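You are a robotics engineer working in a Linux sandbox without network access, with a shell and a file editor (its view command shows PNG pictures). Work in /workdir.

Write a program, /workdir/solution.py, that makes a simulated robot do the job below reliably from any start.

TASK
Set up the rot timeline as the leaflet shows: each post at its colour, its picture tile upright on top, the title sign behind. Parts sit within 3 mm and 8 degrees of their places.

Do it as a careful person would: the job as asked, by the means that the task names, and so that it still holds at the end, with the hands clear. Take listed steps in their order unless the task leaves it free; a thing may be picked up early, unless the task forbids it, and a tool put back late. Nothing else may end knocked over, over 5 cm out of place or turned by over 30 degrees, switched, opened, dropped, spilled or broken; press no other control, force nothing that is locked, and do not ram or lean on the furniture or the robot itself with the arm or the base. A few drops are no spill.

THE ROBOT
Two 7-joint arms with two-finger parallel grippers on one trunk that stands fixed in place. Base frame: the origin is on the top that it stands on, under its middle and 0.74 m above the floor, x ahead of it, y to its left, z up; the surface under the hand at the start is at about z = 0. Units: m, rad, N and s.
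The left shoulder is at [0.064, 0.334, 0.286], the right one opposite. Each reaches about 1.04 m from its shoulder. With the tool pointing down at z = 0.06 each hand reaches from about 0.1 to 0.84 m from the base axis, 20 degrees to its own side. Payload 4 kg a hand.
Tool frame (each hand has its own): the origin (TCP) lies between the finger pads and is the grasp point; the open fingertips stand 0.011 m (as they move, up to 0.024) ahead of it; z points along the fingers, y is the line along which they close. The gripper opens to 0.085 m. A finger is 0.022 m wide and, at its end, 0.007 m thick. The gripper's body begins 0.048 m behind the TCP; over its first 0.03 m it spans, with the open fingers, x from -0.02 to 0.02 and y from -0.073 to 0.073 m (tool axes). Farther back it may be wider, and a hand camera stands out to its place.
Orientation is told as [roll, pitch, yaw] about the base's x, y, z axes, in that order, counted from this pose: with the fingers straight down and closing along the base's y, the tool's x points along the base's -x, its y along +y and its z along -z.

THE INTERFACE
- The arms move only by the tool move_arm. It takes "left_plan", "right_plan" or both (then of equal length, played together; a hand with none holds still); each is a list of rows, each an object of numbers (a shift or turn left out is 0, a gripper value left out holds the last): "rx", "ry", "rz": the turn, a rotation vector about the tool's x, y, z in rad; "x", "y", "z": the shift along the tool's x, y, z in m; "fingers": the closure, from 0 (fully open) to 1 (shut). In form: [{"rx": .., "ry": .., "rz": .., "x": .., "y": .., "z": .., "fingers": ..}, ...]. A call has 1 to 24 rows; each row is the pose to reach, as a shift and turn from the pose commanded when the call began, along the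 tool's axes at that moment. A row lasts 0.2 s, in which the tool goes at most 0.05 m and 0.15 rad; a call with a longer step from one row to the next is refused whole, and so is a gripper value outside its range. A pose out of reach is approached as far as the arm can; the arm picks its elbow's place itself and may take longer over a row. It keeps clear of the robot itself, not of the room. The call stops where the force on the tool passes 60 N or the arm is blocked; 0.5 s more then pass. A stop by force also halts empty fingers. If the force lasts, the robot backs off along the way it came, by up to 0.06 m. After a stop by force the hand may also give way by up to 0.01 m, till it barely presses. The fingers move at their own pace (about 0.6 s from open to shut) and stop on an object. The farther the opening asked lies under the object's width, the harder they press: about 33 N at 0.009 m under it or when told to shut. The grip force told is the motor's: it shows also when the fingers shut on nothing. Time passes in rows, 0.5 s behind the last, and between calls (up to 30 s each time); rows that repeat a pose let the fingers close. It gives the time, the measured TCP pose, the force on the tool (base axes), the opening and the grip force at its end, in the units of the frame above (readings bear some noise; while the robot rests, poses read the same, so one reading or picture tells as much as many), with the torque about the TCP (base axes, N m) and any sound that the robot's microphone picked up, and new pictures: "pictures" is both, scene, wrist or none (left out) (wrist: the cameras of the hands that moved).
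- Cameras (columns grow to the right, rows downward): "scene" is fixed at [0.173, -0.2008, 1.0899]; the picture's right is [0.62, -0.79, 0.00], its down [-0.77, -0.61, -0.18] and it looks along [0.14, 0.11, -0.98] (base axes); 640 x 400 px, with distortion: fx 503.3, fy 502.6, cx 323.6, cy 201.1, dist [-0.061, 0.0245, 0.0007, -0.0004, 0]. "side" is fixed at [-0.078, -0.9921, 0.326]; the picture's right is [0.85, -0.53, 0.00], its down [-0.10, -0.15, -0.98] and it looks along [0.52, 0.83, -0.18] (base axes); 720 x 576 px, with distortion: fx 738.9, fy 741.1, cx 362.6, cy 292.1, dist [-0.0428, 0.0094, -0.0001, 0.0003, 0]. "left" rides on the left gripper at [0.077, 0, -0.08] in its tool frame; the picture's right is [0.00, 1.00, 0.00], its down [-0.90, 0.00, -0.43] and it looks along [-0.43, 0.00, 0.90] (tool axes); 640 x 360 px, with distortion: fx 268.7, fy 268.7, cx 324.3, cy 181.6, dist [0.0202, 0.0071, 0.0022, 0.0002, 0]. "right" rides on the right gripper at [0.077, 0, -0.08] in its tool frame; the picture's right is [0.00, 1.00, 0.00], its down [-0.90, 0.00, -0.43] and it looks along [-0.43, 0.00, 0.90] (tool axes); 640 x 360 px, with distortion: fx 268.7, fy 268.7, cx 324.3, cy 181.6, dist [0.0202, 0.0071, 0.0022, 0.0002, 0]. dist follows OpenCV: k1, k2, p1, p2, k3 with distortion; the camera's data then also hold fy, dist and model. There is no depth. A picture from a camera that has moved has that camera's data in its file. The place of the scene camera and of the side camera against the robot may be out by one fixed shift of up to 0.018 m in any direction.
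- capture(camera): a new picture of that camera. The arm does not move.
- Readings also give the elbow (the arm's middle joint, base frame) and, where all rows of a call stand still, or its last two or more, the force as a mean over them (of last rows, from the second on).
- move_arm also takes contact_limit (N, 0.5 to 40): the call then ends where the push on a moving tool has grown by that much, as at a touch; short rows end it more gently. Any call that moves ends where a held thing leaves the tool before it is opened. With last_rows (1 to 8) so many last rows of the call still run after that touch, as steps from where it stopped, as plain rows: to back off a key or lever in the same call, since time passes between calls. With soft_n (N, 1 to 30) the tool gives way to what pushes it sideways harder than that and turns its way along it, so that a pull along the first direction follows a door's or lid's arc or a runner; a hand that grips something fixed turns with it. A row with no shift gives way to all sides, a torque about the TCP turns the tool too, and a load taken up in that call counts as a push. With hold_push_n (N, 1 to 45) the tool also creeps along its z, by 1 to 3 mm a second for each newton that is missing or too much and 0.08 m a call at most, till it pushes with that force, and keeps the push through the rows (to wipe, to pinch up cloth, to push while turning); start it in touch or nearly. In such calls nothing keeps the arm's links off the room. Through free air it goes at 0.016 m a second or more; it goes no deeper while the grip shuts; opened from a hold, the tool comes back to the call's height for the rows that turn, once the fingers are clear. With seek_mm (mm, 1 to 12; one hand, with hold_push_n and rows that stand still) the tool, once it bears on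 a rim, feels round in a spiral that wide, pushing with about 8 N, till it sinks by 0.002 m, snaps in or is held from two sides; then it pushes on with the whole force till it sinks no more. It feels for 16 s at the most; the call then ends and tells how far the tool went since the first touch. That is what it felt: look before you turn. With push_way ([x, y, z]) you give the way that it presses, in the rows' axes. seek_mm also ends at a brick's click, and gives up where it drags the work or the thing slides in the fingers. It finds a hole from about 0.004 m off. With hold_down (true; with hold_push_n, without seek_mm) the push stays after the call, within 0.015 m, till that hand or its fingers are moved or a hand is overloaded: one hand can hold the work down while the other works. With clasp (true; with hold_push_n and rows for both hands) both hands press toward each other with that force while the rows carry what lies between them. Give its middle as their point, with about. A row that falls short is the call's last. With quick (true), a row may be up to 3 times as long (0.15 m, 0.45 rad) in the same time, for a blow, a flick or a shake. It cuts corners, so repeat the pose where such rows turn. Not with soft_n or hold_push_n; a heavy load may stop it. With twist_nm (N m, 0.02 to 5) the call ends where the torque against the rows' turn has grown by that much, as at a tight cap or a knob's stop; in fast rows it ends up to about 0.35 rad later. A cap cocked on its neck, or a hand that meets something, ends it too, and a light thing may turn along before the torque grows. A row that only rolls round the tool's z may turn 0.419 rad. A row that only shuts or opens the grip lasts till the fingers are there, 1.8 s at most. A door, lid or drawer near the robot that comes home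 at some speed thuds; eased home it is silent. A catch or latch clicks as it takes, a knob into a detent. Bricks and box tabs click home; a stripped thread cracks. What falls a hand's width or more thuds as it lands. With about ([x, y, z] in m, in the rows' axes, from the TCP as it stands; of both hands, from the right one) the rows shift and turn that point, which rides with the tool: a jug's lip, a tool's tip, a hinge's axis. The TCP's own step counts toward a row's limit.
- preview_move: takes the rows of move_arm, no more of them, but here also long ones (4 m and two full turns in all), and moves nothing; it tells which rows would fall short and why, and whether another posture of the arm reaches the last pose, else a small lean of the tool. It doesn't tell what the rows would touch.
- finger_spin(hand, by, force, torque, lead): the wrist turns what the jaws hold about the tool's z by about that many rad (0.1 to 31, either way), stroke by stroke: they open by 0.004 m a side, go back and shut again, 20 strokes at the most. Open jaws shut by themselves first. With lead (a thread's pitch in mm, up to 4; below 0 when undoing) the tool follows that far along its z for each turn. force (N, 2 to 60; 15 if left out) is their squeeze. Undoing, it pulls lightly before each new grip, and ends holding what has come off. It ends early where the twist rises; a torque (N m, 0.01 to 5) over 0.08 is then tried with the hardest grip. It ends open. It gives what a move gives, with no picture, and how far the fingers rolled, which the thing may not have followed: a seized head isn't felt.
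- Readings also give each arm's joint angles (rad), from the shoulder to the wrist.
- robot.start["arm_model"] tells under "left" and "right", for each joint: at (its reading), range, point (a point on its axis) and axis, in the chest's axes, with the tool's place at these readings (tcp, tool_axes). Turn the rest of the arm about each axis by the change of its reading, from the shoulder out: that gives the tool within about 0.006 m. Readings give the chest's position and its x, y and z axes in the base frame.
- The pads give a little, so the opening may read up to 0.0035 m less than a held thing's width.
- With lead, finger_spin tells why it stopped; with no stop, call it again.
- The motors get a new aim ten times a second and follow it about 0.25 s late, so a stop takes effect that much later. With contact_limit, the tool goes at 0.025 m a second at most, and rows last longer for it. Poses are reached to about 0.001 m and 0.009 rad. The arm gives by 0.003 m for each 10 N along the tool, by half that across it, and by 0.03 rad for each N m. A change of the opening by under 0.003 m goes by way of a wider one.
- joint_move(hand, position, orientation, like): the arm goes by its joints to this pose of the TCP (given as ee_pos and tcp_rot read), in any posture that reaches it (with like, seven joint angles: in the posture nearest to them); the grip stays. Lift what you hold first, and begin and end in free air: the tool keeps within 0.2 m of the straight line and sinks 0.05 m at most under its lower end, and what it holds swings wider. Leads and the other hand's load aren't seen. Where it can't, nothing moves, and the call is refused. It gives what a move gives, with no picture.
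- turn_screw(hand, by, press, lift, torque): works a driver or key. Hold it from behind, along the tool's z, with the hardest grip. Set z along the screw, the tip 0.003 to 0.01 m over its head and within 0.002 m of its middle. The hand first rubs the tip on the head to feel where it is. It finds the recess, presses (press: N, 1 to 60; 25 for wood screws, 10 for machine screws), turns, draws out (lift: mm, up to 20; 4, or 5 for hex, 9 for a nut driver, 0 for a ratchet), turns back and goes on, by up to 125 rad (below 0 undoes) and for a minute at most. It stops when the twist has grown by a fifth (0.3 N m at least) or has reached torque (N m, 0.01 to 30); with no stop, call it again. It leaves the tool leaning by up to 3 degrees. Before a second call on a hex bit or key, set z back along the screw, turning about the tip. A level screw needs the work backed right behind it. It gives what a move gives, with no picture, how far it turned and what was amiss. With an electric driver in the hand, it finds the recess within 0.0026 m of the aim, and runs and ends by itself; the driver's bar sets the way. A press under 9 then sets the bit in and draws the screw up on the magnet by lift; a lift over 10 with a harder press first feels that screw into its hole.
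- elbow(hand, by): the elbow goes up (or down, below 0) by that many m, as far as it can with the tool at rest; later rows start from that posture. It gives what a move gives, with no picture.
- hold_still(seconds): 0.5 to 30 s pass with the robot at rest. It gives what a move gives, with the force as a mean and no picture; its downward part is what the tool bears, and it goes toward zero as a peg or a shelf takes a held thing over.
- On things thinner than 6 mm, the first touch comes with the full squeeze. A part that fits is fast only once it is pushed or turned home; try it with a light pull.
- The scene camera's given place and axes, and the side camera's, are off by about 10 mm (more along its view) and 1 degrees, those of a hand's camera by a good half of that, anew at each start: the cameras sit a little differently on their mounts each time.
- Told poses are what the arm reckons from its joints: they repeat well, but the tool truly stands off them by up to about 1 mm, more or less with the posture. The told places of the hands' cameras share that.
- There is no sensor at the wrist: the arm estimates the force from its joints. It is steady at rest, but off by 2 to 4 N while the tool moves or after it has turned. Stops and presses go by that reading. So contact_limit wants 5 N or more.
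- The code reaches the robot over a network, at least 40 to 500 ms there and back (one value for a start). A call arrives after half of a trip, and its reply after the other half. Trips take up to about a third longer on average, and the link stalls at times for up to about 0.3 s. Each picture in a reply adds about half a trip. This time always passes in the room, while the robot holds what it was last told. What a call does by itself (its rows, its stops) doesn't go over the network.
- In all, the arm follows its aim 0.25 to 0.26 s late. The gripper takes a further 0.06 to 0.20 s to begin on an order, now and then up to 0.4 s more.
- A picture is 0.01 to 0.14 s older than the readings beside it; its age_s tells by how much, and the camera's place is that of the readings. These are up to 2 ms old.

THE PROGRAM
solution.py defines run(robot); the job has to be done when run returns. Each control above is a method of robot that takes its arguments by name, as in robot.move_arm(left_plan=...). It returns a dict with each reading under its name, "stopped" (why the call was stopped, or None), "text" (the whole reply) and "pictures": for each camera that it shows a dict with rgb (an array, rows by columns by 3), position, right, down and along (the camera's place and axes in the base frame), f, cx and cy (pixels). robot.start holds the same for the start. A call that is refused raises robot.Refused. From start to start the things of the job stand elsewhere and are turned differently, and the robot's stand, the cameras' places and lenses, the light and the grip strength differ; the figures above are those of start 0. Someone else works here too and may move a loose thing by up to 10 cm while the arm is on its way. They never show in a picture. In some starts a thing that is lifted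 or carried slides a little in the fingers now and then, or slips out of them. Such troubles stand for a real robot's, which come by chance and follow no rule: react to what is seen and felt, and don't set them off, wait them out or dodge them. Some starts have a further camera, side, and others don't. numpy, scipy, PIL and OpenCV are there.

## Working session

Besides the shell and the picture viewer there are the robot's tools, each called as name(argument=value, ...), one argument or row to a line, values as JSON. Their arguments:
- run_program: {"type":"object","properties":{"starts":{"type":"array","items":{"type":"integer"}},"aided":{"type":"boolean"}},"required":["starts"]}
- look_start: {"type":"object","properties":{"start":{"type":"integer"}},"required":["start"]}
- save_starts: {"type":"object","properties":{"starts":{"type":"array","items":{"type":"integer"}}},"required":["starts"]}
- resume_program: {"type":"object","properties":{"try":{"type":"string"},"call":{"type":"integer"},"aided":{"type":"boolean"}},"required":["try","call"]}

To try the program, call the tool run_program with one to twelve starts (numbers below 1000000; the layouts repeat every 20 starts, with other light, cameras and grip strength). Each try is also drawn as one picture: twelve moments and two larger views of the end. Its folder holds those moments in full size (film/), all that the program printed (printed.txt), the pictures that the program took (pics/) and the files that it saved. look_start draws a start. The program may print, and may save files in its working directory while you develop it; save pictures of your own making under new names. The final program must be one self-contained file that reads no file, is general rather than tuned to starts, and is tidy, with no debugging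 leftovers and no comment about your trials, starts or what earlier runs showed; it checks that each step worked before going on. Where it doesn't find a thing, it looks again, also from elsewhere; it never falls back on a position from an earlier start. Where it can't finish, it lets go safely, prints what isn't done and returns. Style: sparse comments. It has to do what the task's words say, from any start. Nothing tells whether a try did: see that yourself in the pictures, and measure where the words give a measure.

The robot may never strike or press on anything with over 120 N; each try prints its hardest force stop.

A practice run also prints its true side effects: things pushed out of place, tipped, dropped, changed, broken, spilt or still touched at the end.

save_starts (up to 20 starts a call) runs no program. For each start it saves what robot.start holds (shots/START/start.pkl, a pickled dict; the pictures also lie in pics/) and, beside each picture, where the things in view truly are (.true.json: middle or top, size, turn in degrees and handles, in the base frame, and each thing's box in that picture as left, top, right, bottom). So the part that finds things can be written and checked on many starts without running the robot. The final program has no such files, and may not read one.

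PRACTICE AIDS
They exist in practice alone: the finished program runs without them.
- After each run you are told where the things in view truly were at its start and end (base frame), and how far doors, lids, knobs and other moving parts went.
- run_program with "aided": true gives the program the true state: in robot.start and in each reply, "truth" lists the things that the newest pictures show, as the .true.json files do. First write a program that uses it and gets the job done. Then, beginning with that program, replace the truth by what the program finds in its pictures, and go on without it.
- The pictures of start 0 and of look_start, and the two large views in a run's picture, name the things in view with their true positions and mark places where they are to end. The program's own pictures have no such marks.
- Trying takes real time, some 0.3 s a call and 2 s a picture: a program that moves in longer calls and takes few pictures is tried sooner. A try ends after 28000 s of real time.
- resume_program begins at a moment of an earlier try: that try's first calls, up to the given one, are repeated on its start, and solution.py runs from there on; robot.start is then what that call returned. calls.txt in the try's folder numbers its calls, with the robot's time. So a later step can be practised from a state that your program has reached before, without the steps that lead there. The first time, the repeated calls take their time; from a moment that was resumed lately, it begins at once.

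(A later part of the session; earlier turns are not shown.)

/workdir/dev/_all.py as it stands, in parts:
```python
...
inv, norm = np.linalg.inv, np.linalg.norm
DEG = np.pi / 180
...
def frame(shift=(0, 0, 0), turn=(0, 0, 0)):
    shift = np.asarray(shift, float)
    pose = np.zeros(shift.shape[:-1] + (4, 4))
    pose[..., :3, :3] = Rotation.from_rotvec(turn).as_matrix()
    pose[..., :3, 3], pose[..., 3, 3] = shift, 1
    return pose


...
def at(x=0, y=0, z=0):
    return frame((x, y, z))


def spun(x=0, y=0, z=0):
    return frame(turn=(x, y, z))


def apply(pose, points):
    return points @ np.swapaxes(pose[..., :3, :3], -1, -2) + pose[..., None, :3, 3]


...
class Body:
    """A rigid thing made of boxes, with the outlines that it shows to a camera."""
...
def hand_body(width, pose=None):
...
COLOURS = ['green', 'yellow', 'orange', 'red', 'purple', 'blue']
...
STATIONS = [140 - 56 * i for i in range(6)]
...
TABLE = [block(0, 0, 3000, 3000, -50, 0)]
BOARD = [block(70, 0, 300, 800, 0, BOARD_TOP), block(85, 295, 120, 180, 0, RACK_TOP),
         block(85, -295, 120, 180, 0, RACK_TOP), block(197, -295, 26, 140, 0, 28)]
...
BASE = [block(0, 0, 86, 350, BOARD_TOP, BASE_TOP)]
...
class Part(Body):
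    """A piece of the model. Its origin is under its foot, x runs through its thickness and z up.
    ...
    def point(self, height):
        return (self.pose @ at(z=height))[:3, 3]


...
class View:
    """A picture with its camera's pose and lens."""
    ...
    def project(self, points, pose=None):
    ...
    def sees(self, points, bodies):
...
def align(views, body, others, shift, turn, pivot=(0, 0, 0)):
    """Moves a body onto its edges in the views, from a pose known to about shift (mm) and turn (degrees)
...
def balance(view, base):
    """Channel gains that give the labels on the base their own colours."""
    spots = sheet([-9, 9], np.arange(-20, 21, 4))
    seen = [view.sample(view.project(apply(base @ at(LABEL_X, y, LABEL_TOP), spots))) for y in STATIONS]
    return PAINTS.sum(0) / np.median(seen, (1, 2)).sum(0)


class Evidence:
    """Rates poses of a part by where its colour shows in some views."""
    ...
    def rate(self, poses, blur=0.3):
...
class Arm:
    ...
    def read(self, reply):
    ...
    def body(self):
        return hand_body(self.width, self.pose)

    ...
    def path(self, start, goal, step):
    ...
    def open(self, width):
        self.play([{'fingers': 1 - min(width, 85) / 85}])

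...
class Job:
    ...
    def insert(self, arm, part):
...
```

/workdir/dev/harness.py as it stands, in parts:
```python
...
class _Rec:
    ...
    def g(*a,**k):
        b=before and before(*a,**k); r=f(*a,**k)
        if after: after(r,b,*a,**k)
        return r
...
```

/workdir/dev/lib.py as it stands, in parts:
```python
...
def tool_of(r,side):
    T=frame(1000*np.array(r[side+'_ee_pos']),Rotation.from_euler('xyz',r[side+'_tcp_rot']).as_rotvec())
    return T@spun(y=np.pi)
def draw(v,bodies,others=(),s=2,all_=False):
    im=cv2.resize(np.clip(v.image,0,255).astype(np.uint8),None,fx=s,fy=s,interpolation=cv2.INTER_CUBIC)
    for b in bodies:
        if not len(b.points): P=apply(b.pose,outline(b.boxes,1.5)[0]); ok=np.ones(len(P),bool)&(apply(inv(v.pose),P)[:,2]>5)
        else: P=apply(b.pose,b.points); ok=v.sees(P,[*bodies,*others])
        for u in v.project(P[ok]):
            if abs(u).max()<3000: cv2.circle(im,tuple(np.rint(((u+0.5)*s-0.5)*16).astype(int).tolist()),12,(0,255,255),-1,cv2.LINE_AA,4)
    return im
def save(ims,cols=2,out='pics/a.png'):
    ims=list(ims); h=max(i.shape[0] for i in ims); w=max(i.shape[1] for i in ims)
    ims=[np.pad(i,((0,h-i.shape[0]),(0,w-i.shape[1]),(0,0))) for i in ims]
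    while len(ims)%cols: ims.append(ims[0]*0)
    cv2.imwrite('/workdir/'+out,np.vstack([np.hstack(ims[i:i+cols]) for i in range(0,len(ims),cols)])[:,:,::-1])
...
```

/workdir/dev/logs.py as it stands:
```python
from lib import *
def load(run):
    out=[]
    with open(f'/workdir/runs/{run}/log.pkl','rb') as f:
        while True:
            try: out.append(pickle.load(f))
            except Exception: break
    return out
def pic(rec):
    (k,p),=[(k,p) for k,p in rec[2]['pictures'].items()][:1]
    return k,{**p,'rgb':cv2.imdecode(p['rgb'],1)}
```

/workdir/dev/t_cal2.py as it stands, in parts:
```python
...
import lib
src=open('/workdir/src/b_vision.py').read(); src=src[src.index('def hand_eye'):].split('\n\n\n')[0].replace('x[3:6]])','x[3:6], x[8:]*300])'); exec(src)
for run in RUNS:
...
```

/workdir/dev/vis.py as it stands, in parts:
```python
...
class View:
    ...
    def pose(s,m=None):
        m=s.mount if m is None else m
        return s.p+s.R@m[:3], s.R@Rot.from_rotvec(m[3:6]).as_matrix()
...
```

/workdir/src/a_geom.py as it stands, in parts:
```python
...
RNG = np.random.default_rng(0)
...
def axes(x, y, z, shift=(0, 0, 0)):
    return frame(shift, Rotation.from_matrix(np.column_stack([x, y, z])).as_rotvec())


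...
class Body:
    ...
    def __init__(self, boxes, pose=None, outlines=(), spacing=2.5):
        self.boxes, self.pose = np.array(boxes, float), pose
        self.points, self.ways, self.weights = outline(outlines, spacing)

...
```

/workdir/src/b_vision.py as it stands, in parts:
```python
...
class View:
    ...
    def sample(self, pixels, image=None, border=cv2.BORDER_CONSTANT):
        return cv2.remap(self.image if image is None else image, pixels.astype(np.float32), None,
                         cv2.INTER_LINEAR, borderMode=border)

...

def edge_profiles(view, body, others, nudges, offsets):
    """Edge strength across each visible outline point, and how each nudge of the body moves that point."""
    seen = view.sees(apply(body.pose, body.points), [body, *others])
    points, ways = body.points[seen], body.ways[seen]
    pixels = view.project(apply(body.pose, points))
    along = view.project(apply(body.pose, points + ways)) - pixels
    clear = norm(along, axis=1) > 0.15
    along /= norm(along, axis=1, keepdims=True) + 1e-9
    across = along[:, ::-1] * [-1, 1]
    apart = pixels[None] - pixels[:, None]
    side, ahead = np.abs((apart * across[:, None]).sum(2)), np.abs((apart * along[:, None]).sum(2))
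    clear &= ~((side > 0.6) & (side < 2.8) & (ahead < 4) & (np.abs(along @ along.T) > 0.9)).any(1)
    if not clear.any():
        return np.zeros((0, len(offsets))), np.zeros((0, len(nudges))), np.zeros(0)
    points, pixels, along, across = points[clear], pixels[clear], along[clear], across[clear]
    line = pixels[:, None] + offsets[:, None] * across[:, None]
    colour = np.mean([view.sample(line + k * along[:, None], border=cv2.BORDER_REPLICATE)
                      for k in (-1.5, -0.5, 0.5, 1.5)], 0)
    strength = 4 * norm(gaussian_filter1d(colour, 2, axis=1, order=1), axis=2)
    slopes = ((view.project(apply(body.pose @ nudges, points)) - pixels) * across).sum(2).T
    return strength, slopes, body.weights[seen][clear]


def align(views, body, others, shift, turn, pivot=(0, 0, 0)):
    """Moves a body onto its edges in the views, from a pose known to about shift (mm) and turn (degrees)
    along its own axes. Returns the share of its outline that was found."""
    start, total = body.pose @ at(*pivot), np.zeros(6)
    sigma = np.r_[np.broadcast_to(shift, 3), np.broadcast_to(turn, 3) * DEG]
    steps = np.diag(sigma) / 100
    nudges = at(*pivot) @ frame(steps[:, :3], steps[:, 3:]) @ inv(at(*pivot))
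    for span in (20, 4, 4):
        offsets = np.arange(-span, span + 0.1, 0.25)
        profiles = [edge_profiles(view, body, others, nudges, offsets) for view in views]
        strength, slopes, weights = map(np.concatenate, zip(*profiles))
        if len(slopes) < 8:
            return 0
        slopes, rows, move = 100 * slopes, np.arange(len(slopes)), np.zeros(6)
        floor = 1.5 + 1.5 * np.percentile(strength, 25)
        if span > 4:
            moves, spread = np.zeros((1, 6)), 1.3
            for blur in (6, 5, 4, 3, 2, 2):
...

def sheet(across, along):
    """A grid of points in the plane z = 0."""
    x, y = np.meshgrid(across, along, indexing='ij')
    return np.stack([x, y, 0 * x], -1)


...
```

View /workdir/pics/a.png

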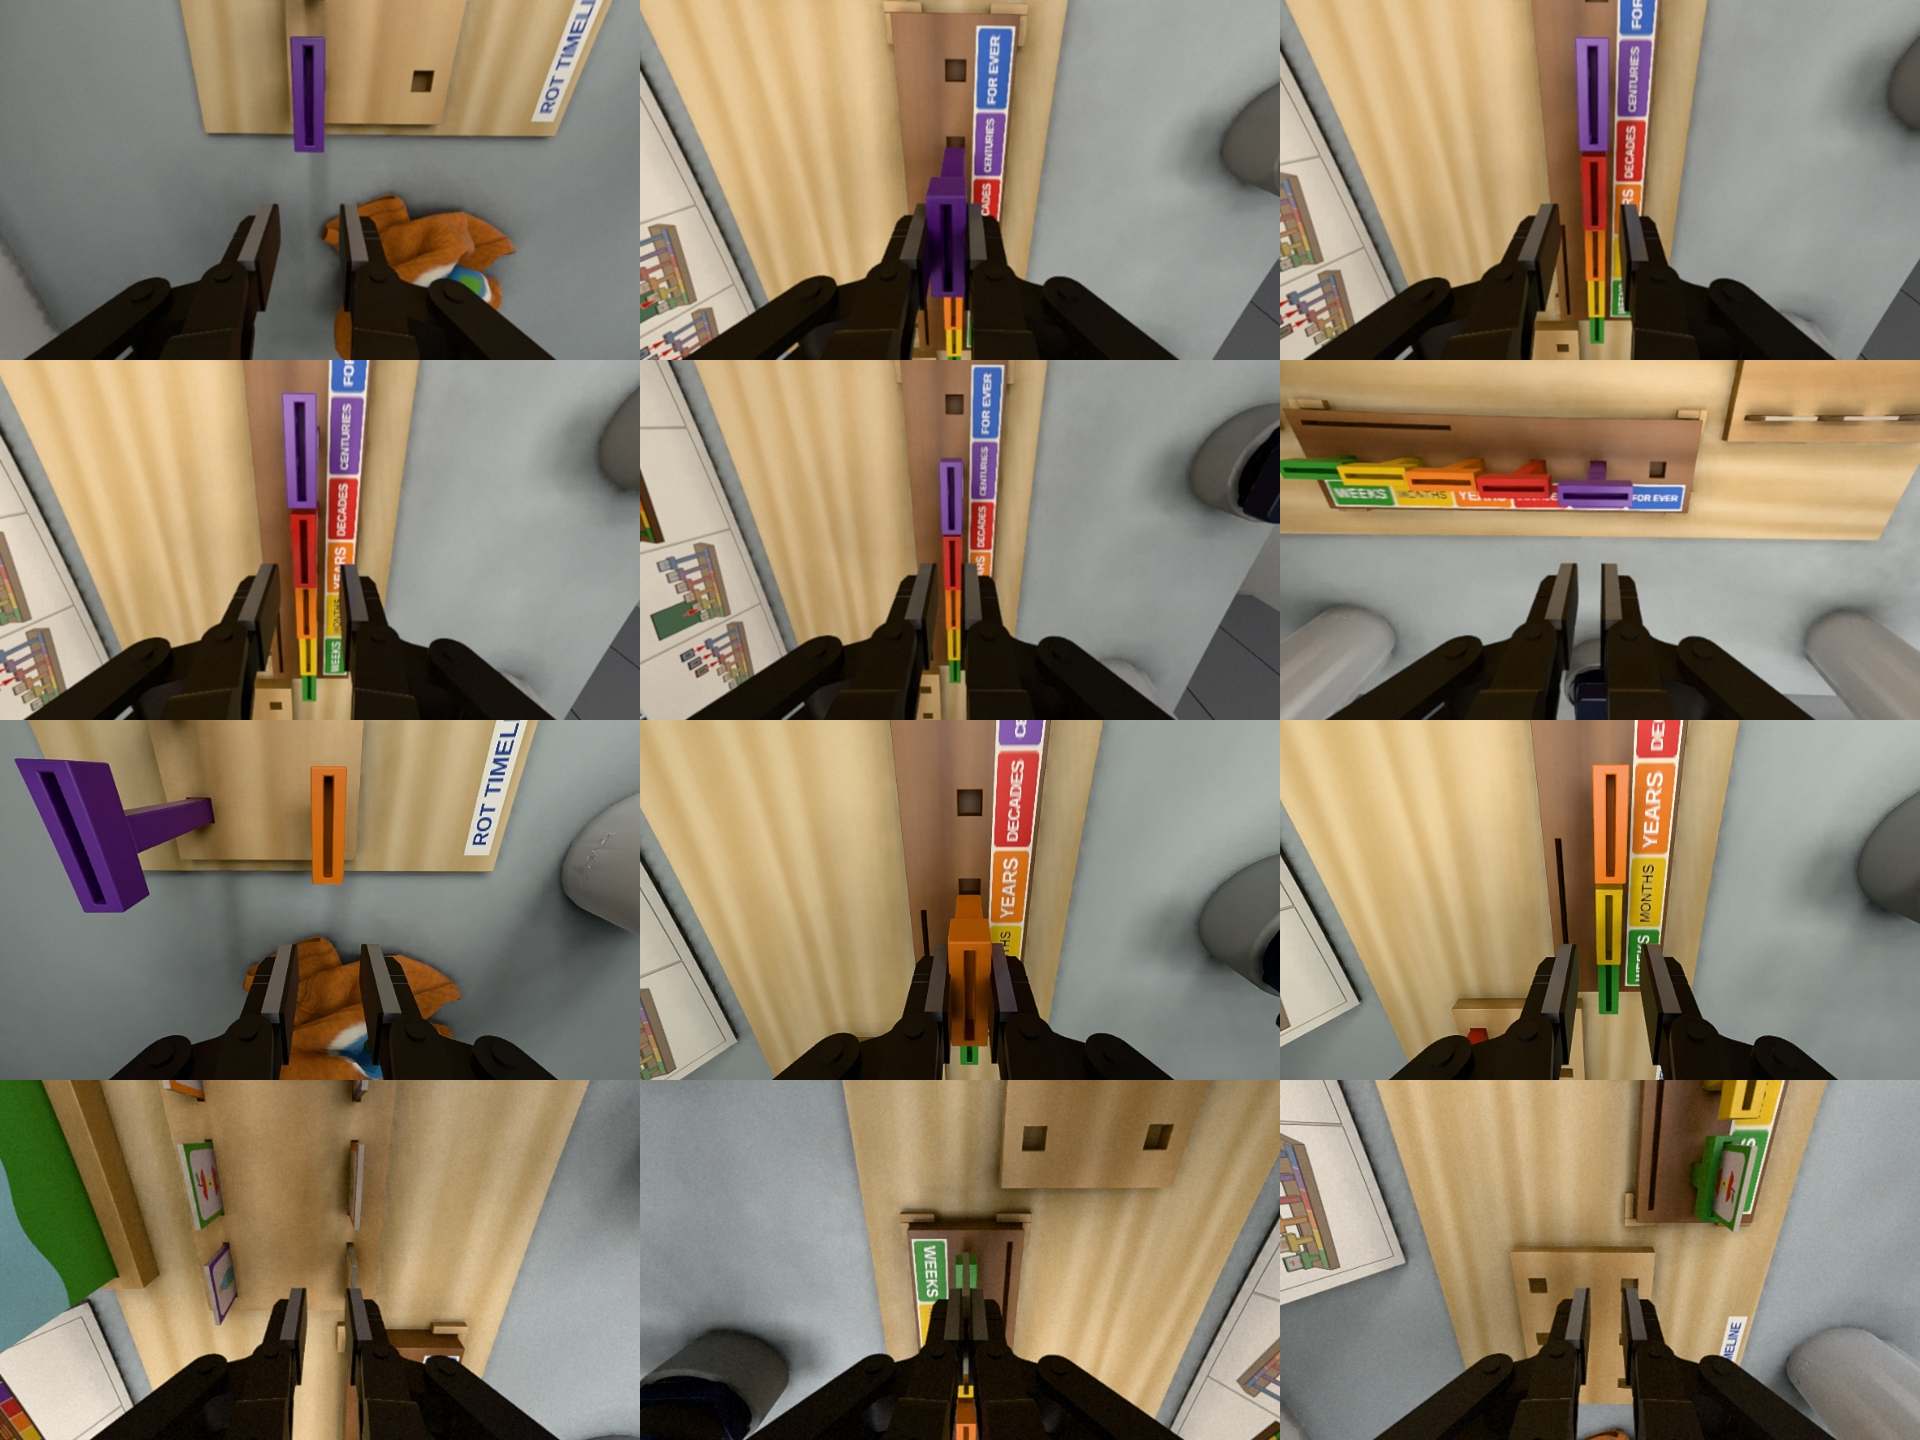

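```bash
cd /workdir && cat >> dev/logs.py <<'E'
import re
TIL=['apple core','carton','shirt','tin can','bottle','cracked cup']
def tname(p): return TIL[p.index]+' tile' if p.kind=='tile' else p.name
class Log:
    """views and true poses of a logged run"""
    def __init__(s,run):
        s.L=load(run); s.txt=open(f'/workdir/runs/{run}/debug.txt').read(); s.mount={}; s.base={}; s.gains={}
        for m in re.finditer(r'\[(\d+) \d+\] mount \[(.*?)\] \[(.*?)\] base \[(.*?)\] (\S+)',s.txt):
            i=int(m[1]); k,p=pic(s.L[i]); f=lambda t:np.array(t.split(),float)
            s.mount[k]=frame(f(m[2]),f(m[3])*DEG); s.base[k]=at(*f(m[4]))@spun(z=float(m[5])*DEG); s.gains[k]=balance(View(p,s.mount[k]),s.base[k])
    def view(s,i):
        k,p=pic(s.L[i]); j=i
        while k+'_ee_pos' not in s.L[j][2]: j-=1
        r=s.L[j][2]; v=View(p,s.mount[k],hand_body(1000*r[k+'_opening'],tool_of(r,k)),s.gains[k]); v.side=k; return v
    def truth(s,i): return {t['name']:t for t in s.L[i][2].get('truth') or []}
    def caps(s): return [i for i,r in enumerate(s.L) if r[0]=='capture' and r[1]['camera']!='scene']
E
cat > /tmp/t.py <<'E'
import sys; sys.path.insert(0,'/workdir/dev')
from logs import *
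G=Log('009_start3'); K=G.base['left']; print(K[:3,3], G.truth(155)['purple post'])
ims=[]
for i in (135,155):
  v=G.view(i); p=Part('post',4); p.pose=K@(at(0,STATIONS[4],16) if i==155 else at(125,355,11))
  c=v.project(p.point(p.tall)[None])[0].astype(int); s=5
  crop=lambda im: im[max(0,(c[1]-75)*s):(c[1]+75)*s,(c[0]-35)*s:(c[0]+35)*s]
  ims.append(crop(draw(v,[],s=s))); ims.append(crop(draw(v,[p],s=s)))
  P=p.pose.copy()
  for k in range(6):
    p.pose=P; print(align([v],p,[],(1.5,1.5,.7),(1,2.5,1),(0,0,5)),(inv(P)@p.pose@at(z=p.tall))[:3,3])
save(ims,4)
E
python3 /tmp/t.py
```

```text
[290.8   89.65   0.  ] {'name': 'purple post', 'centre': [0.29, 0.007, 0.068], 'size': [0.048, 0.014, 0.104], 'yaw': -90.0, 'tilt': 0, 'foot_top_z': [0.016, 0.12]}
1.0 [  0.46   0.12 105.22]
1.0 [  0.46   0.12 105.22]
1.0 [  0.46   0.12 105.22]
1.0 [  0.46   0.12 105.22]
1.0 [  0.46   0.12 105.22]
1.0 [  0.46   0.12 105.23]
0.5463917525773195 [ -5.     1.7  103.93]
0.5463917525773195 [ -5.     1.71 103.94]
0.5463917525773195 [ -5.     1.71 103.94]
0.5463917525773195 [ -5.     1.7  103.93]
0.5463917525773195 [ -5.     1.71 103.94]
0.5463917525773195 [ -5.     1.7  103.93]
```

View /workdir/pics/a.png

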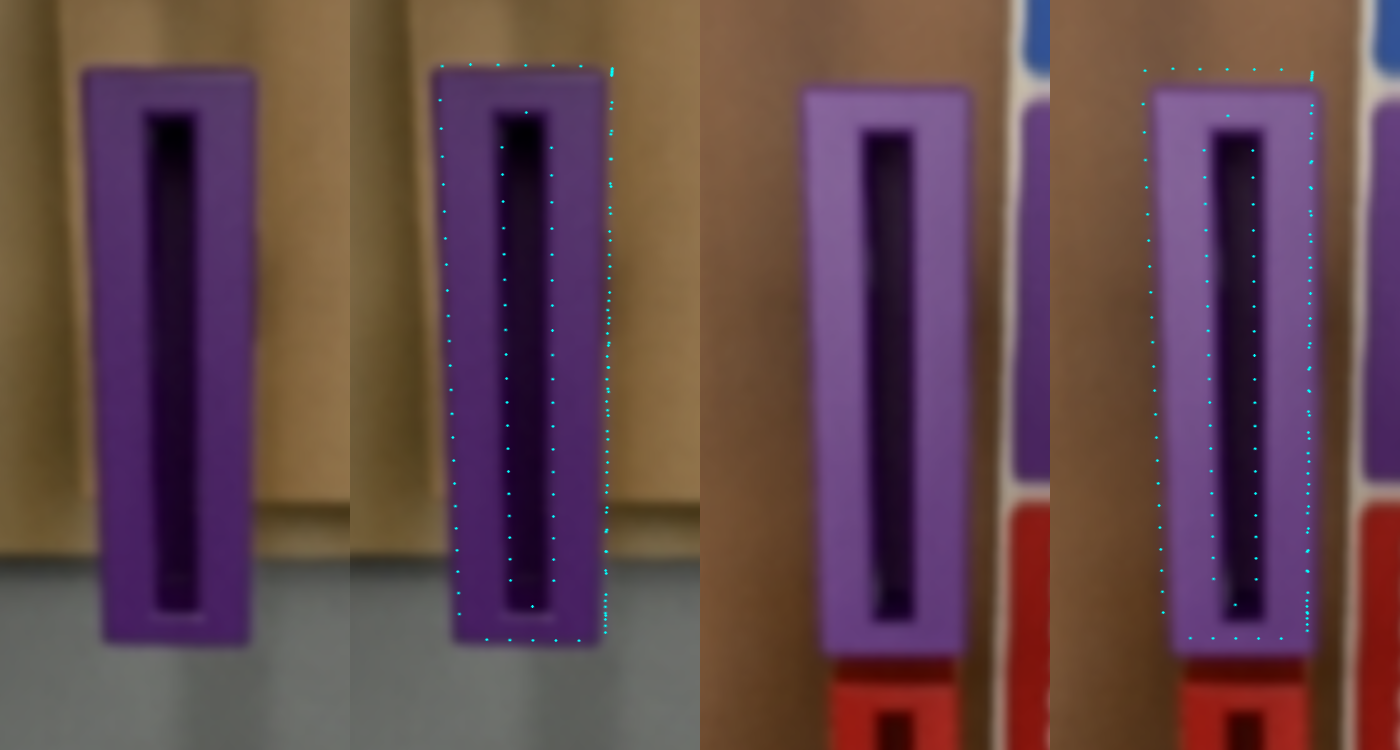

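```bash
cd /workdir && for r in 1 8 11; do echo "--- $r"; grep -n -B4 -A3 "TROUBLE" runs/009_start$r/debug.txt | grep -v climb | cut -c1-170 | head -24; done; grep -E "climb|examine" runs/009_start8/debug.txt | head -8 | cut -c1-150; awk '/== set_up green tile/,/== find/' runs/009_start8/debug.txt | cut -c1-150 | head
```

```text
--- 1
626-[491 784]       go l [398.3 391.7 210.9] err [ 0.7 -0.3  0.4] [ 4. -7.  1.]  q [ 0.3  0.2  0.6  2.  -0.1  1.  -1. ] w 10.1
630:[492 784] TROUBLE the purple tile is not to be found
631-[492 784] == withdraw
632-[493 787]       go l [398.8 391.3 241.3] err [-0.2  0.2  0.4] [-1.  4.  0.]  q [ 0.3  0.2  0.6  1.9 -0.1  1.1 -1.1] w 10.1
633-[493 787] == pick purple tile
--
644-[504 807] == examine purple tile 
645-[505 809]       go r [532.9 -82.6 220. ] err [-0.2 -0.1  0.2] [-0. -0. -3.]  q [ 0.2  0.7 -0.5  1.3  0.3  1.3  0.7] w 10.1
646-[506 814]       go r [ 290. -570.  220.] err [ 0.3 -0.4 -2.4] [ 6. -5. -4.]  q [-0.6  0.2  0.3  2.  -0.1  1.  -0.7] w 10.1
647:[506 814] TROUBLE no clear way for the left hand
648-[506 814] == withdraw
649-[506 814] == pick purple tile
650-[506 814] == find purple tile
651-[507 815]       open l 10 -> 10.1
652:[507 815] TROUBLE no clear way for the left hand
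653-[507 815] == withdraw
654-[507 815] == pick purple tile
655-[507 815] == find purple tile
656-[508 816]       open l 10 -> 10.1
657:[508 816] TROUBLE no clear way for the left hand
658-[508 816] == withdraw
659-[508 816] == pick purple tile
660-[508 816] == find purple tile
661-[509 816]       open l 10 -> 10.1
--- 8
517-[419 750]    align green tile q 0.20 [ 1.08  1.05 -0.29] [-0.34 -1.73  1.43] true d=[ 122.19 -826.94   -4.91] yaw -90.0 tilt 0
518-[419 750] examine -> False
521:[419 750] TROUBLE the green tile is not to be found
522-[419 750] == withdraw
523-[420 753]       go l [203.5 520.  144.9] err [ 1.1 -0.7  0.3] [1. 0. 4.]  q [-1.   0.1 -0.1  2.4  0.   0.7  2.5] w 10.0
524-[420 753] == pick green tile
--
552-[447 796]       go l [204.5 481.3 117.2] err [-0.3  0.3  0.2] [ 2.  4. -2.]  q [-3.  -0.4 -1.8  2.5 -0.6  0.7  1.6] w 10.0
553-[449 799]       go l [204.1 520.9 117.4] err [ 0.7 -9.5  1.3] [ -1.  -4. 363.]  q [-3.1 -0.5 -1.7  2.4 -0.7  0.8  3.1] w 10.0
554-[450 800]       go l [204.1 520.9 117.4] err [ 1.4 -9.5  1.8] [  8.   4. 302.]  q [-3.1 -0.5 -1.8  2.4 -0.7  0.7  3.1] w 10.0
555-[451 801]       go l [204.1 520.9 117.4] err [ 1.3 -9.5  3.6] [  9.   4. 256.]  q [-3.1 -0.4 -1.8  2.4 -0.6  0.7  3.1] w 10.0
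556:[451 801] TROUBLE the left arm falls short
557-[451 801] == withdraw
558-[452 802]       go l [205.6 511.2 151. ] err [0.3 0.4 0.4] [ 0. -1. -0.]  q [-2.9 -0.3 -1.7  2.4 -0.5  0.8  2.9] w 10.0
559-[452 802] == pick green tile
--
570-[464 820]       go l [223.9 467.8 107.6] err [ 0.8  0.3 -0.7] [ 2. -5. -4.]  q [-2.8 -0.8 -1.4  2.5 -1.   1.1  2.1] w 10.0
571-[466 824]       go l [218.5 507.4 106.9] err [ 1.6 -6.8  2.3] [  7.   3. 241.]  q [-3.1 -0.5 -1.9  2.4 -0.7  0.7  3.1] w 10.0
572-[467 825]       go l [218.5 507.4 106.9] err [ 1.7 -6.7  3. ] [  7.   3. 221.]  q [-3.1 -0.4 -1.9  2.4 -0.7  0.7  3.1] w 10.0
573-[468 826]       go l [218.5 507.4 106.9] err [ 1.7 -6.8  3.1] [  9.   3. 204.]  q [-3.1 -0.4 -1.9  2.4 -0.7  0.7  3.1] w 10.0
574:[468 826] TROUBLE the left arm falls short
575-[468 826] == withdraw
576-[469 827]       go l [220.3 500.3 140. ] err [-0.1 -0.2 -0.3] [-2. -2. -0.]  q [-2.9 -0.4 -1.7  2.4 -0.5  0.8  2.9] w 10.0
577-[469 827] == pick green tile
--- 11
701-[553 936]       go l [396.1 291.8 211.2] err [ 0.4 -0.2  0.1] [0. 0. 1.]  q [ 0.6  0.2  0.5  2.  -0.1  1.  -1.4] w 10.4
705:[554 936] TROUBLE the purple tile is not to be found
706-[554 936] == withdraw
707-[555 939]       go l [396.5 291.6 241.3] err [-0.6  0.3 -0.3] [-0. -2. -4.]  q [ 0.6  0.2  0.5  1.9 -0.1  1.1 -1.4] w 10.4
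708-[555 939] == pick purple tile
--
715-[562 956]       go r [ 498.1 -159.7  210.3] err [0.8 0.4 0.2] [-2. -3. -5.]  q [ 0.1  0.5 -0.3  1.6  0.2  1.1 -0.5] w 10.0
716-[564 959]       go r [ 512.6 -177.1  210.5] err [-0.4 -0.4 -0.6] [ 5.  1. -1.]  q [-0.1  0.6 -0.7  1.5  0.4  1.2  0.7] w 10.0
718-[565 959] == examine purple tile 
719:[565 959] TROUBLE no clear way for the right hand
720-[565 959] == withdraw
721-[566 962]       go r [ 512.2 -177.7  239.9] err [-0.   0.3 -0.1] [-0. -2. -2.]  q [-0.1  0.6 -0.7  1.5  0.4  1.2  0.8] w 10.0
722-[566 962] == pick purple tile
723-[566 962] == find purple tile
724-[567 962]       open r 10 -> 10.0
725:[567 962] TROUBLE no clear way for the right hand
726-[567 962] == withdraw
727-[568 964]       go r [ 512.3 -177.6  270.2] err [-0.4  0.2 -0.2] [-0. -2. -0.]  q [-0.1  0.5 -0.7  1.4  0.3  1.3  0.8] w 10.0
728-[568 964] == pick purple tile
729-[568 964] == find purple tile
730-[569 964]       open r 10 -> 10.0
731:[569 964] TROUBLE no clear way for the right hand
732-[569 964] == withdraw
733:[570 966] TROUBLE the right arm was stopped: stopped in row 2 (right hand): the arm was blocked (forearm on something outside); the commanded pose is now the measured
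[247 407]    climb 0.03 [ 453.3  -315.16   58.71] up [0.02 0.94 0.33] n [ 0.34  0.3  -0.89]
[247 407]    climb 0.03 [ 452.31 -389.55   48.97] up [ 0.99  0.09 -0.07] n [-0.07  0.04 -1.  ]
[247 407]    climb 0.03 [ 456.07 -400.25   36.89] up [ 0.13  0.79 -0.6 ] n [-0.11 -0.59 -0.8 ]
[254 422]    climb 0.02 [ 455.13 -391.13   36.04] up [-0.06  0.99  0.11] n [-0.26  0.09 -0.96]
[254 422]    climb 0.02 [ 451.   -369.     49.51] up [ 0.75 -0.03  0.66] n [ 0.66 -0.04 -0.75]
[254 422]    climb 0.01 [ 419.7  -393.65   40.27] up [0.03 0.96 0.27] n [-0.12 -0.27  0.96]
[261 438]    climb 0.04 [ 419.68 -341.64   52.74] up [-0.8 -0.  -0.6] n [-0.58  0.25  0.77]
[261 438]    climb 0.04 [ 429.94 -317.3    34.54] up [0.83 0.03 0.56] n [ 0.56 -0.06 -0.82]
[228 370] == set_up green tile
[228 370] == pick green tile
[229 371]       go l [ 239.7 -150.9  220. ] err [ 0.9 -0.2  0.1] [ 1. -0.  2.]  q [ 1.5  0.6  0.5  1.4 -0.3  1.2  0.6] w 26.0
[230 377]       go l [290. 570. 220.] err [ 4.1 -0.2  1.5] [-2.  0. -2.]  q [ 1.2 -0.5  1.6  2.   0.6  1.2  1.7] w 26.0
[231 379]       go l [290. 570. 220.] err [-0.7  0.3 -0.9] [ 5. -2. -2.]  q [ 1.2 -0.5  1.6  2.   0.6  1.2  1.7] w 26.0
[232 380]       go l [289.3 570.3 220. ] err [-0.2  0.   0.2] [ 2. -0.  0.]  q [ 1.2 -0.5  1.6  2.   0.6  1.2  1.7] w 26.0
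[233 382]       go l [310. 330. 220.] err [-0.7 -0.6  1.1] [-0.  0.  0.]  q [ 1.3 -0.2  1.2  2.2  0.2  1.   1.3] w 26.0
[236 389]       go l [290. 570. 220.] err [-0.6  0.5  0.4] [-2. -2. -2.]  q [-0.3  0.2  0.6  2.  -0.1  1.   2.5] w 26.0
[237 392]       go r [ 300.6 -305.   219.6] err [ 0.1 -0.6 -0.6] [-1. -2.  0.]  q [ 0.3 -0.   0.2  2.2  0.   1.  -1.7] w 26.0
[238 394]       go r [ 300.6 -305.    99. ] err [-1.2  0.   0.5] [-2.  3.  0.]  q [ 0.2  0.3  0.1  2.4 -0.1  0.4 -1.6] w 26.0
```

View /workdir/start0/pics/000_side.png

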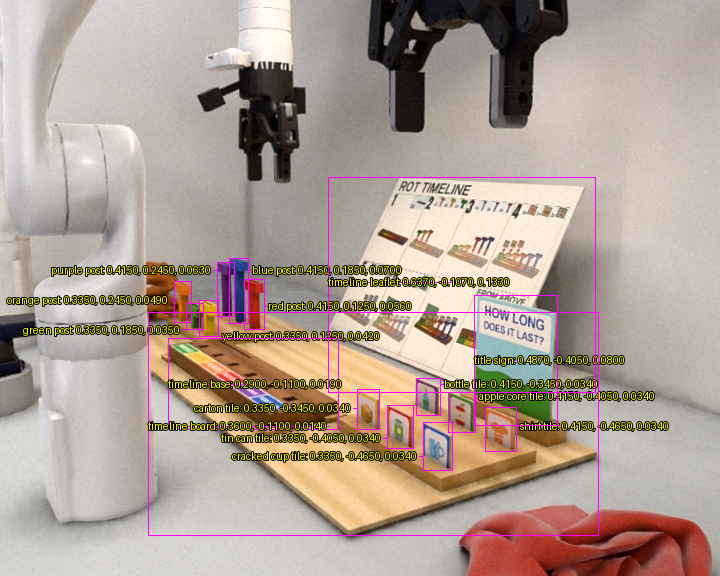

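```bash
cd /workdir && cat > dev/mkbench.py <<'E'
"""cases: (kind, view, part kind/index, reference pose, others) from logged aided runs"""
from logs import *
def true_pose(p,t):
    return at(*(1000*np.array(t['centre'])))@spun(z=(t['yaw']+90)*DEG)@at(z=-p.tall/2)
cases=[]
for run in sys.argv[1:]:
    G=Log(run); stage=None
    for line in G.txt.split('\n'):
        m=re.match(r'\[(\d+) \d+\] == (\w+)',line)
        if m: stage=m[2]
        m=re.match(r'\[(\d+) \d+\]    align (\w+) (post|tile|sign) q (\S+)',line)
        if not m or stage not in('pick','sits','insert'): continue
        i=int(m[1]); p=Part(m[3],COLOURS.index(m[2]) if m[3]!='sign' else 0); T=G.truth(i); t=T.get(tname(p))
        if not t or t['tilt']>5: continue
        v=G.view(i); P=true_pose(p,t); others=[]
        if not v.sees(apply(P,p.points),[]).any(): continue
        for q in [Part(k,j) for k in('post','tile') for j in range(6)]+[Part('sign')]:
            if tname(q) in T and q.name!=p.name: others.append((q.kind,q.index,true_pose(q,T[tname(q)])))
        held=stage=='insert' and norm((v.hand.pose@at(z=10))[:3,3]-(P@at(z=p.tall-8))[:3,3])<12
        cases.append(dict(run=run,i=i,stage='held' if held else 'holder' if stage=='insert' else stage,kind=p.kind,index=p.index,pose=P,others=others,K=G.base[v.side]))
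pickle.dump(cases,open('/workdir/dev/bench.pkl','wb')); print(len(cases))
E
cat > dev/bench.py <<'E'
from logs import *
import collections,time
C=pickle.load(open('/workdir/dev/bench.pkl','rb')); Gs={}; g=np.random.default_rng(1); R=collections.defaultdict(list); t0=time.time()
for c in C:
    key=c['stage']+' '+c['kind']
    if len(sys.argv)>1 and not re.search(sys.argv[1],key): continue
    G=Gs.get(c['run']) or Gs.setdefault(c['run'],Log(c['run'])); v=G.view(c['i']); p=Part(c['kind'],c['index'])
    others=[Body(TABLE+BOARD,c['K']),Body(BASE,c['K'])]
    for k,j,P in c['others']: q=Part(k,j); q.pose=P; others.append(q)
    sh,tu,pv={'held':((.5,.4,4),(.25,.3,.2),(0,0,p.tall-10)),'holder':((1.5,1.5,.6),(.3,.3,2),(0,0,p.tall))}.get(c['stage'],((1.5,1.5,.7),(1,2.5,1),(0,0,5)))
    if c['stage']=='held': others=[]
    res=[]
    for k in range(5):
        p.pose=c['pose']@at(*pv)@frame(g.normal(size=3)*sh*(k>0)*.8,g.normal(size=3)*tu*DEG*(k>0)*.8)@at(*-np.array(pv))
        q=align([v],p,others,sh,tu,pv); res.append((q,p.point(p.tall-5)-(c['pose']@at(z=p.tall-5))[:3,3],Evidence(p,[v]).rate(p.pose[None])[0]))
    med=np.median([r[1] for r in res],0)
    for q,d,e in res:
        bad=norm(d[:2])>2.6 or abs(d[2])>3
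        R[key].append((q,bad,norm((d-med)[:2]),e))
        if bad: print('BAD',key,c['run'],c['i'],p.name,round(q,2),d,round(e,2))
for k,r in R.items():
    r=np.array(r,float); ok=r[:,1]==0; print(f'{k:12} n {len(r)} bad {int(r[:,1].sum())} share',np.percentile(r[ok,0],[0,5,50]),'scatter',np.percentile(r[ok,2],[50,95,100]),'rate',np.percentile(r[ok,3],[0,5,50]))
print(round(time.time()-t0))
E
cd dev && python3 mkbench.py 009_start1 009_start3 009_start8 009_start11 && python3 bench.py | tail -40
```

```text
114
BAD held tile 009_start1 229 yellow tile 0.82 [ 0.82  0.36 -8.12] 0.0
BAD held tile 009_start1 229 yellow tile 0.83 [ 0.86  0.74 -5.63] 0.0
BAD held tile 009_start1 285 red tile 0.8 [ 0.18  0.14 -8.28] 0.0
BAD pick tile 009_start1 300 purple tile 0 [ 3.86 -0.62  0.22] 0.0
BAD pick post 009_start3 64 yellow post 0.88 [ 0.14 -3.46  0.22] 0.65
BAD sits post 009_start3 108 orange post 0.66 [-3.83  0.21  0.03] 0.51
BAD pick post 009_start3 111 red post 0.98 [ 0.14  2.65 -0.11] 0.79
BAD sits post 009_start3 132 red post 0.81 [-3.84  0.87  0.15] 0.45
BAD sits post 009_start3 132 red post 0.71 [ 5.48  0.97 -0.14] 0.48
BAD sits post 009_start3 132 red post 0.62 [ 5.5   0.98 -0.43] 0.5
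BAD sits post 009_start3 155 purple post 0.55 [-3.81  0.32 -0.15] 0.21
BAD sits post 009_start3 289 purple post 0.49 [-4.56 -0.33  0.08] 0.65
BAD pick post 009_start3 299 blue post 0.86 [0.16 3.28 1.5 ] 0.68
BAD sits post 009_start3 321 blue post 0.62 [-8.01  0.57  0.17] 0.38
BAD sits post 009_start3 321 blue post 0.67 [-8.05  0.43 -0.81] 0.38
BAD sits post 009_start3 321 blue post 0.96 [0.46 3.8  0.56] 0.45
BAD pick post 009_start8 63 yellow post 0.69 [4.41 0.67 0.09] 0.52
BAD pick post 009_start8 119 orange post 0.91 [-0.4   2.97 -0.12] 0.62
BAD pick post 009_start8 119 orange post 0.9 [-0.39  2.85  0.23] 0.6
BAD sits post 009_start8 138 orange post 0.9 [-0.27  2.74  0.24] 0.63
BAD sits post 009_start8 183 red post 0.76 [ 3.92  0.89 -0.48] 0.46
BAD sits post 009_start8 228 blue post 0.4 [-5.38  0.29  0.31] 0.56
BAD pick post 009_start11 114 red post 0.89 [-1.34  2.24  0.68] 0.77
BAD sits post 009_start11 160 purple post 0.72 [-1.26  2.65  0.06] 0.73
BAD sits post 009_start11 160 purple post 0.73 [ 3.38  2.67 -0.78] 0.48
BAD sits post 009_start11 160 purple post 0.72 [ 3.38  2.7  -0.7 ] 0.48
BAD sits post 009_start11 184 blue post 0.69 [-2.2   2.11 -0.03] 0.64
BAD held tile 009_start11 231 yellow tile 0.62 [-0.52 -0.11 -6.01] 0.0
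BAD held tile 009_start11 261 orange tile 0.8 [-0.38 -0.43 -7.02] 0.0
BAD held tile 009_start11 261 orange tile 0.71 [-0.35 -0.07 -6.34] 0.0
BAD holder post 009_start11 287 red post 0.8 [-0.72 -2.78  0.28] 0.7
BAD sits tile 009_start11 297 red tile 0.6 [-1.54 -2.45  1.16] 0.01
pick post    n 130 bad 9 share [0.77 0.88 0.99] scatter [0.06 0.27 2.8 ] rate [0.4 0.6 0.8]
held post    n 135 bad 0 share [0.43 0.53 0.78] scatter [0.06 0.43 1.25] rate [0.   0.   0.72]
sits post    n 130 bad 21 share [0.72 0.79 0.98] scatter [0.09 1.88 3.11] rate [0.42 0.5  0.69]
pick tile    n 55 bad 1 share [0.   0.   0.86] scatter [0.1  1.47 2.26] rate [0.  0.  0.2]
held tile    n 40 bad 7 share [0.54 0.54 0.86] scatter [0.11 0.4  0.55] rate [0. 0. 0.]
holder post  n 40 bad 1 share [0.69 0.72 0.94] scatter [0.18 0.62 0.82] rate [0. 0. 0.]
sits tile    n 40 bad 1 share [0.5  0.67 0.84] scatter [0.14 0.75 2.45] rate [0.15 0.22 0.27]
20
```

```bash
cd /workdir && python3 - <<'E'
p='src/b_vision.py'; s=open(p).read()
a=s.index("def edge_profiles"); b=s.index("def sheet")
s=s[:a]+'''def edge_profiles(view, body, others, nudges, offsets):
    """Edge strength across each visible outline point, how each nudge of the body moves that point, and its weight."""
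    seen = view.sees(apply(body.pose, body.points), [body, *others])
    points, ways = body.points[seen], body.ways[seen]
    pixels = view.project(apply(body.pose, points))
    along = view.project(apply(body.pose, points + ways)) - pixels
    scale = norm(along, axis=1)
    along /= scale[:, None] + 1e-9
    across = along[:, ::-1] * [-1, 1]
    apart = pixels[None] - pixels[:, None]
    side, ahead = np.abs((apart * across[:, None]).sum(2)), np.abs((apart * along[:, None]).sum(2))
    beside = (side < 2.8) & (ahead < 5) & (np.abs(along @ along.T) > 0.9)
    weights = body.weights[seen] * scale ** 0.3 / np.maximum(1, beside @ (scale * body.spacing / 10))
    weights /= 1 + 3 * (beside & (side > 0.8)).any(1)
    clear = scale > 0.15
    if not clear.any():
        return np.zeros((0, len(offsets))), np.zeros((0, len(nudges))), np.zeros(0)
    points, pixels, along, across = points[clear], pixels[clear], along[clear], across[clear]
    line = pixels[:, None] + offsets[:, None] * across[:, None]
    colour = np.mean([view.sample(line + k * along[:, None], border=cv2.BORDER_REPLICATE)
                      for k in (-1.5, -0.5, 0.5, 1.5)], 0)
    strength = 4 * norm(gaussian_filter1d(colour, 2, axis=1, order=1), axis=2)
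    slopes = ((view.project(apply(body.pose @ nudges, points)) - pixels) * across).sum(2).T
    return strength, slopes, weights[clear]


def align(views, body, others, shift, turn, pivot=(0, 0, 0)):
    """Moves a body onto its edges in the views, from a pose known to about shift (mm) and turn (degrees)
    along its own axes. Returns the share of its outline that was found."""
    start, total = body.pose @ at(*pivot), np.zeros(6)
    sigma = np.r_[np.broadcast_to(shift, 3), np.broadcast_to(turn, 3) * DEG]
    steps = np.diag(sigma) / 100
    nudges = at(*pivot) @ frame(steps[:, :3], steps[:, 3:]) @ inv(at(*pivot))
    for span in (24, 4, 4):
        offsets = np.arange(-span, span + 0.1, 0.25)
        profiles = [edge_profiles(view, body, others, nudges, offsets) for view in views]
        strength, slopes, weights = map(np.concatenate, zip(*profiles))
        if len(slopes) < 8:
            return 0
        slopes, rows, move = 100 * slopes, np.arange(len(slopes)), np.zeros(6)
        floor = 1.5 + 1.5 * np.percentile(strength, 25)
        if span > 4:
            merit = np.maximum(strength - gaussian_filter1d(strength, 8, axis=1), 0)
            merit = merit / (merit + floor / 2)
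            moves, spread = np.zeros((1, 6)), 1.3
            for blur, keep in ((5, 200), (4, 100), (3, 50), (3, 25), (2, 12), (2, 1)):
                moves = np.vstack([moves, moves[RNG.integers(len(moves), size=3000)] + spread * RNG.normal(size=(3000, 6))])
                cells = np.clip(np.rint(4 * (moves @ slopes.T + span)), 0, 8 * span).astype(int)
                score = 4 * gaussian_filter1d(merit, blur, axis=1)[rows, cells] @ weights - 0.5 * (moves ** 2).sum(1)
                moves, spread = moves[np.argsort(-score)[:keep]], spread / 2
            move = moves[0]
        for _ in range(6):
            near = np.abs(offsets - (slopes @ move)[:, None])[:, 1:-1] < 2
            a, b, c = strength[:, :-2], strength[:, 1:-1], strength[:, 2:]
            peaks = b * (near & (b >= a) & (b > c))
            k = peaks.argmax(1)
            a, b, c = a[rows, k], b[rows, k], c[rows, k]
            edge = offsets[k + 1] + np.clip((a - c) / (8 * np.minimum(a - 2 * b + c, -1e-6)), -0.2, 0.2)
            miss = edge - slopes @ move
            found = peaks[rows, k] > floor
            weight = 12 * weights * found * b ** 2 / (b ** 2 + 9 * floor ** 2) / (1 + (miss / 0.5) ** 2)
            move = np.linalg.solve((slopes.T * weight) @ slopes + np.eye(6), (slopes.T * weight) @ edge - total)
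        total += move
        body.pose = start @ frame((total * sigma)[:3], (total * sigma)[3:]) @ inv(at(*pivot))
    return np.average(found & (np.abs(miss) < 0.9), weights=weights)


'''+s[b:]
open(p,'w').write(s)
p='src/a_geom.py'; s=open(p).read()
s=s.replace("""        self.boxes, self.pose = np.array(boxes, float), pose
""","""        self.boxes, self.pose, self.spacing = np.array(boxes, float), pose, spacing
""")
open(p,'w').write(s)
E
cd dev && python3 bench.py | tail -30
```

```text
BAD sits post 009_start1 180 blue post 0.67 [ 0.39 -3.78  0.27] 0.46
BAD held tile 009_start1 229 yellow tile 0.67 [ 0.87  0.76 -5.77] 0.0
BAD pick tile 009_start1 300 purple tile 0 [ 3.86 -0.62  0.22] 0.0
BAD pick post 009_start3 64 yellow post 0.76 [ 0.14 -3.49  0.24] 0.65
BAD pick post 009_start3 111 red post 0.84 [ 0.17  2.72 -0.24] 0.79
BAD sits post 009_start3 132 red post 0.63 [-3.85  0.88  0.16] 0.44
BAD sits post 009_start3 132 red post 0.76 [0.54 3.46 0.12] 0.7
BAD sits post 009_start3 132 red post 0.76 [ 0.54  3.49 -0.03] 0.68
BAD sits post 009_start3 155 purple post 0.51 [-3.81  0.31 -0.16] 0.21
BAD sits post 009_start3 289 purple post 0.81 [-0.43  2.71  0.34] 0.67
BAD sits post 009_start3 321 blue post 0.51 [-3.44  0.66  0.35] 0.19
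BAD sits post 009_start3 321 blue post 0.88 [0.48 3.81 0.54] 0.46
BAD pick post 009_start8 119 orange post 0.73 [-0.4   2.88  0.14] 0.61
BAD sits post 009_start8 138 orange post 0.77 [-0.3  -3.28  0.24] 0.54
BAD sits post 009_start8 183 red post 0.55 [ 3.91  0.89 -0.46] 0.46
BAD pick post 009_start11 64 yellow post 0.67 [-1.16  3.99  1.08] 0.75
BAD sits post 009_start11 160 purple post 0.59 [-1.26  4.98  0.97] 0.71
BAD sits post 009_start11 160 purple post 0.49 [ 3.37  2.67 -0.81] 0.48
BAD sits post 009_start11 160 purple post 0.49 [ 3.39  3.63 -0.61] 0.44
BAD held tile 009_start11 261 orange tile 0.68 [-0.46  0.02 -6.62] 0.0
BAD held tile 009_start11 261 orange tile 0.68 [-0.4  -0.43 -7.04] 0.0
BAD held tile 009_start11 261 orange tile 0.66 [-0.4  -0.05 -6.31] 0.0
pick post    n 130 bad 5 share [0.66 0.85 0.98] scatter [0.06 0.23 3.06] rate [0.41 0.6  0.81]
held post    n 135 bad 0 share [0.46 0.66 0.86] scatter [0.05 0.25 0.81] rate [0.   0.   0.72]
sits post    n 130 bad 13 share [0.78 0.85 0.98] scatter [0.05 0.34 3.11] rate [0.42 0.5  0.69]
pick tile    n 55 bad 1 share [0.  0.  0.9] scatter [0.1  0.88 2.22] rate [0.  0.  0.2]
held tile    n 40 bad 4 share [0.61 0.63 0.81] scatter [0.1  0.43 0.54] rate [0. 0. 0.]
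holder post  n 40 bad 0 share [0.75 0.75 0.89] scatter [0.18 0.58 0.76] rate [0. 0. 0.]
sits tile    n 40 bad 0 share [0.65 0.67 0.83] scatter [0.12 0.48 0.76] rate [0.15 0.22 0.27]
26
```

```bash
cd /workdir && cat > /tmp/t.py <<'E'
import sys; sys.path.insert(0,'/workdir/dev')
from logs import *
G=Log('009_start3'); K=G.base['left']
v=G.view(155); p=Part('post',4); p.pose=K@at(0,STATIONS[4],16)
off=np.arange(-24,24.1,.25)
st,sl,w=edge_profiles(v,p,[],frame(np.eye(3)),off)
floor=1.5+1.5*np.percentile(st,25); print(floor,len(w),w.sum())
merit = np.maximum(st - gaussian_filter1d(st, 8, axis=1), 0); merit=merit/(merit+floor/2)
sg=np.sign(sl[:,0]+sl[:,1])
fl=lambda a:np.array([r[::int(s)] for r,s in zip(a,sg)])
im=np.hstack([np.clip(fl(st)*8,0,255),fl(merit)*255,np.repeat(w[:,None]/w.max()*255,20,1),np.repeat((abs(sl[:,:1])>abs(sl[:,1:2]))*255,20,1)]); im=np.dstack([im]*3).astype(np.uint8); im[:,96,0]=255; im[:,96+193,0]=255
save([cv2.resize(im,None,fx=2,fy=3,interpolation=0)],1)
E
python3 /tmp/t.py
```

```text
3.46559 128 20.03519099366239
```

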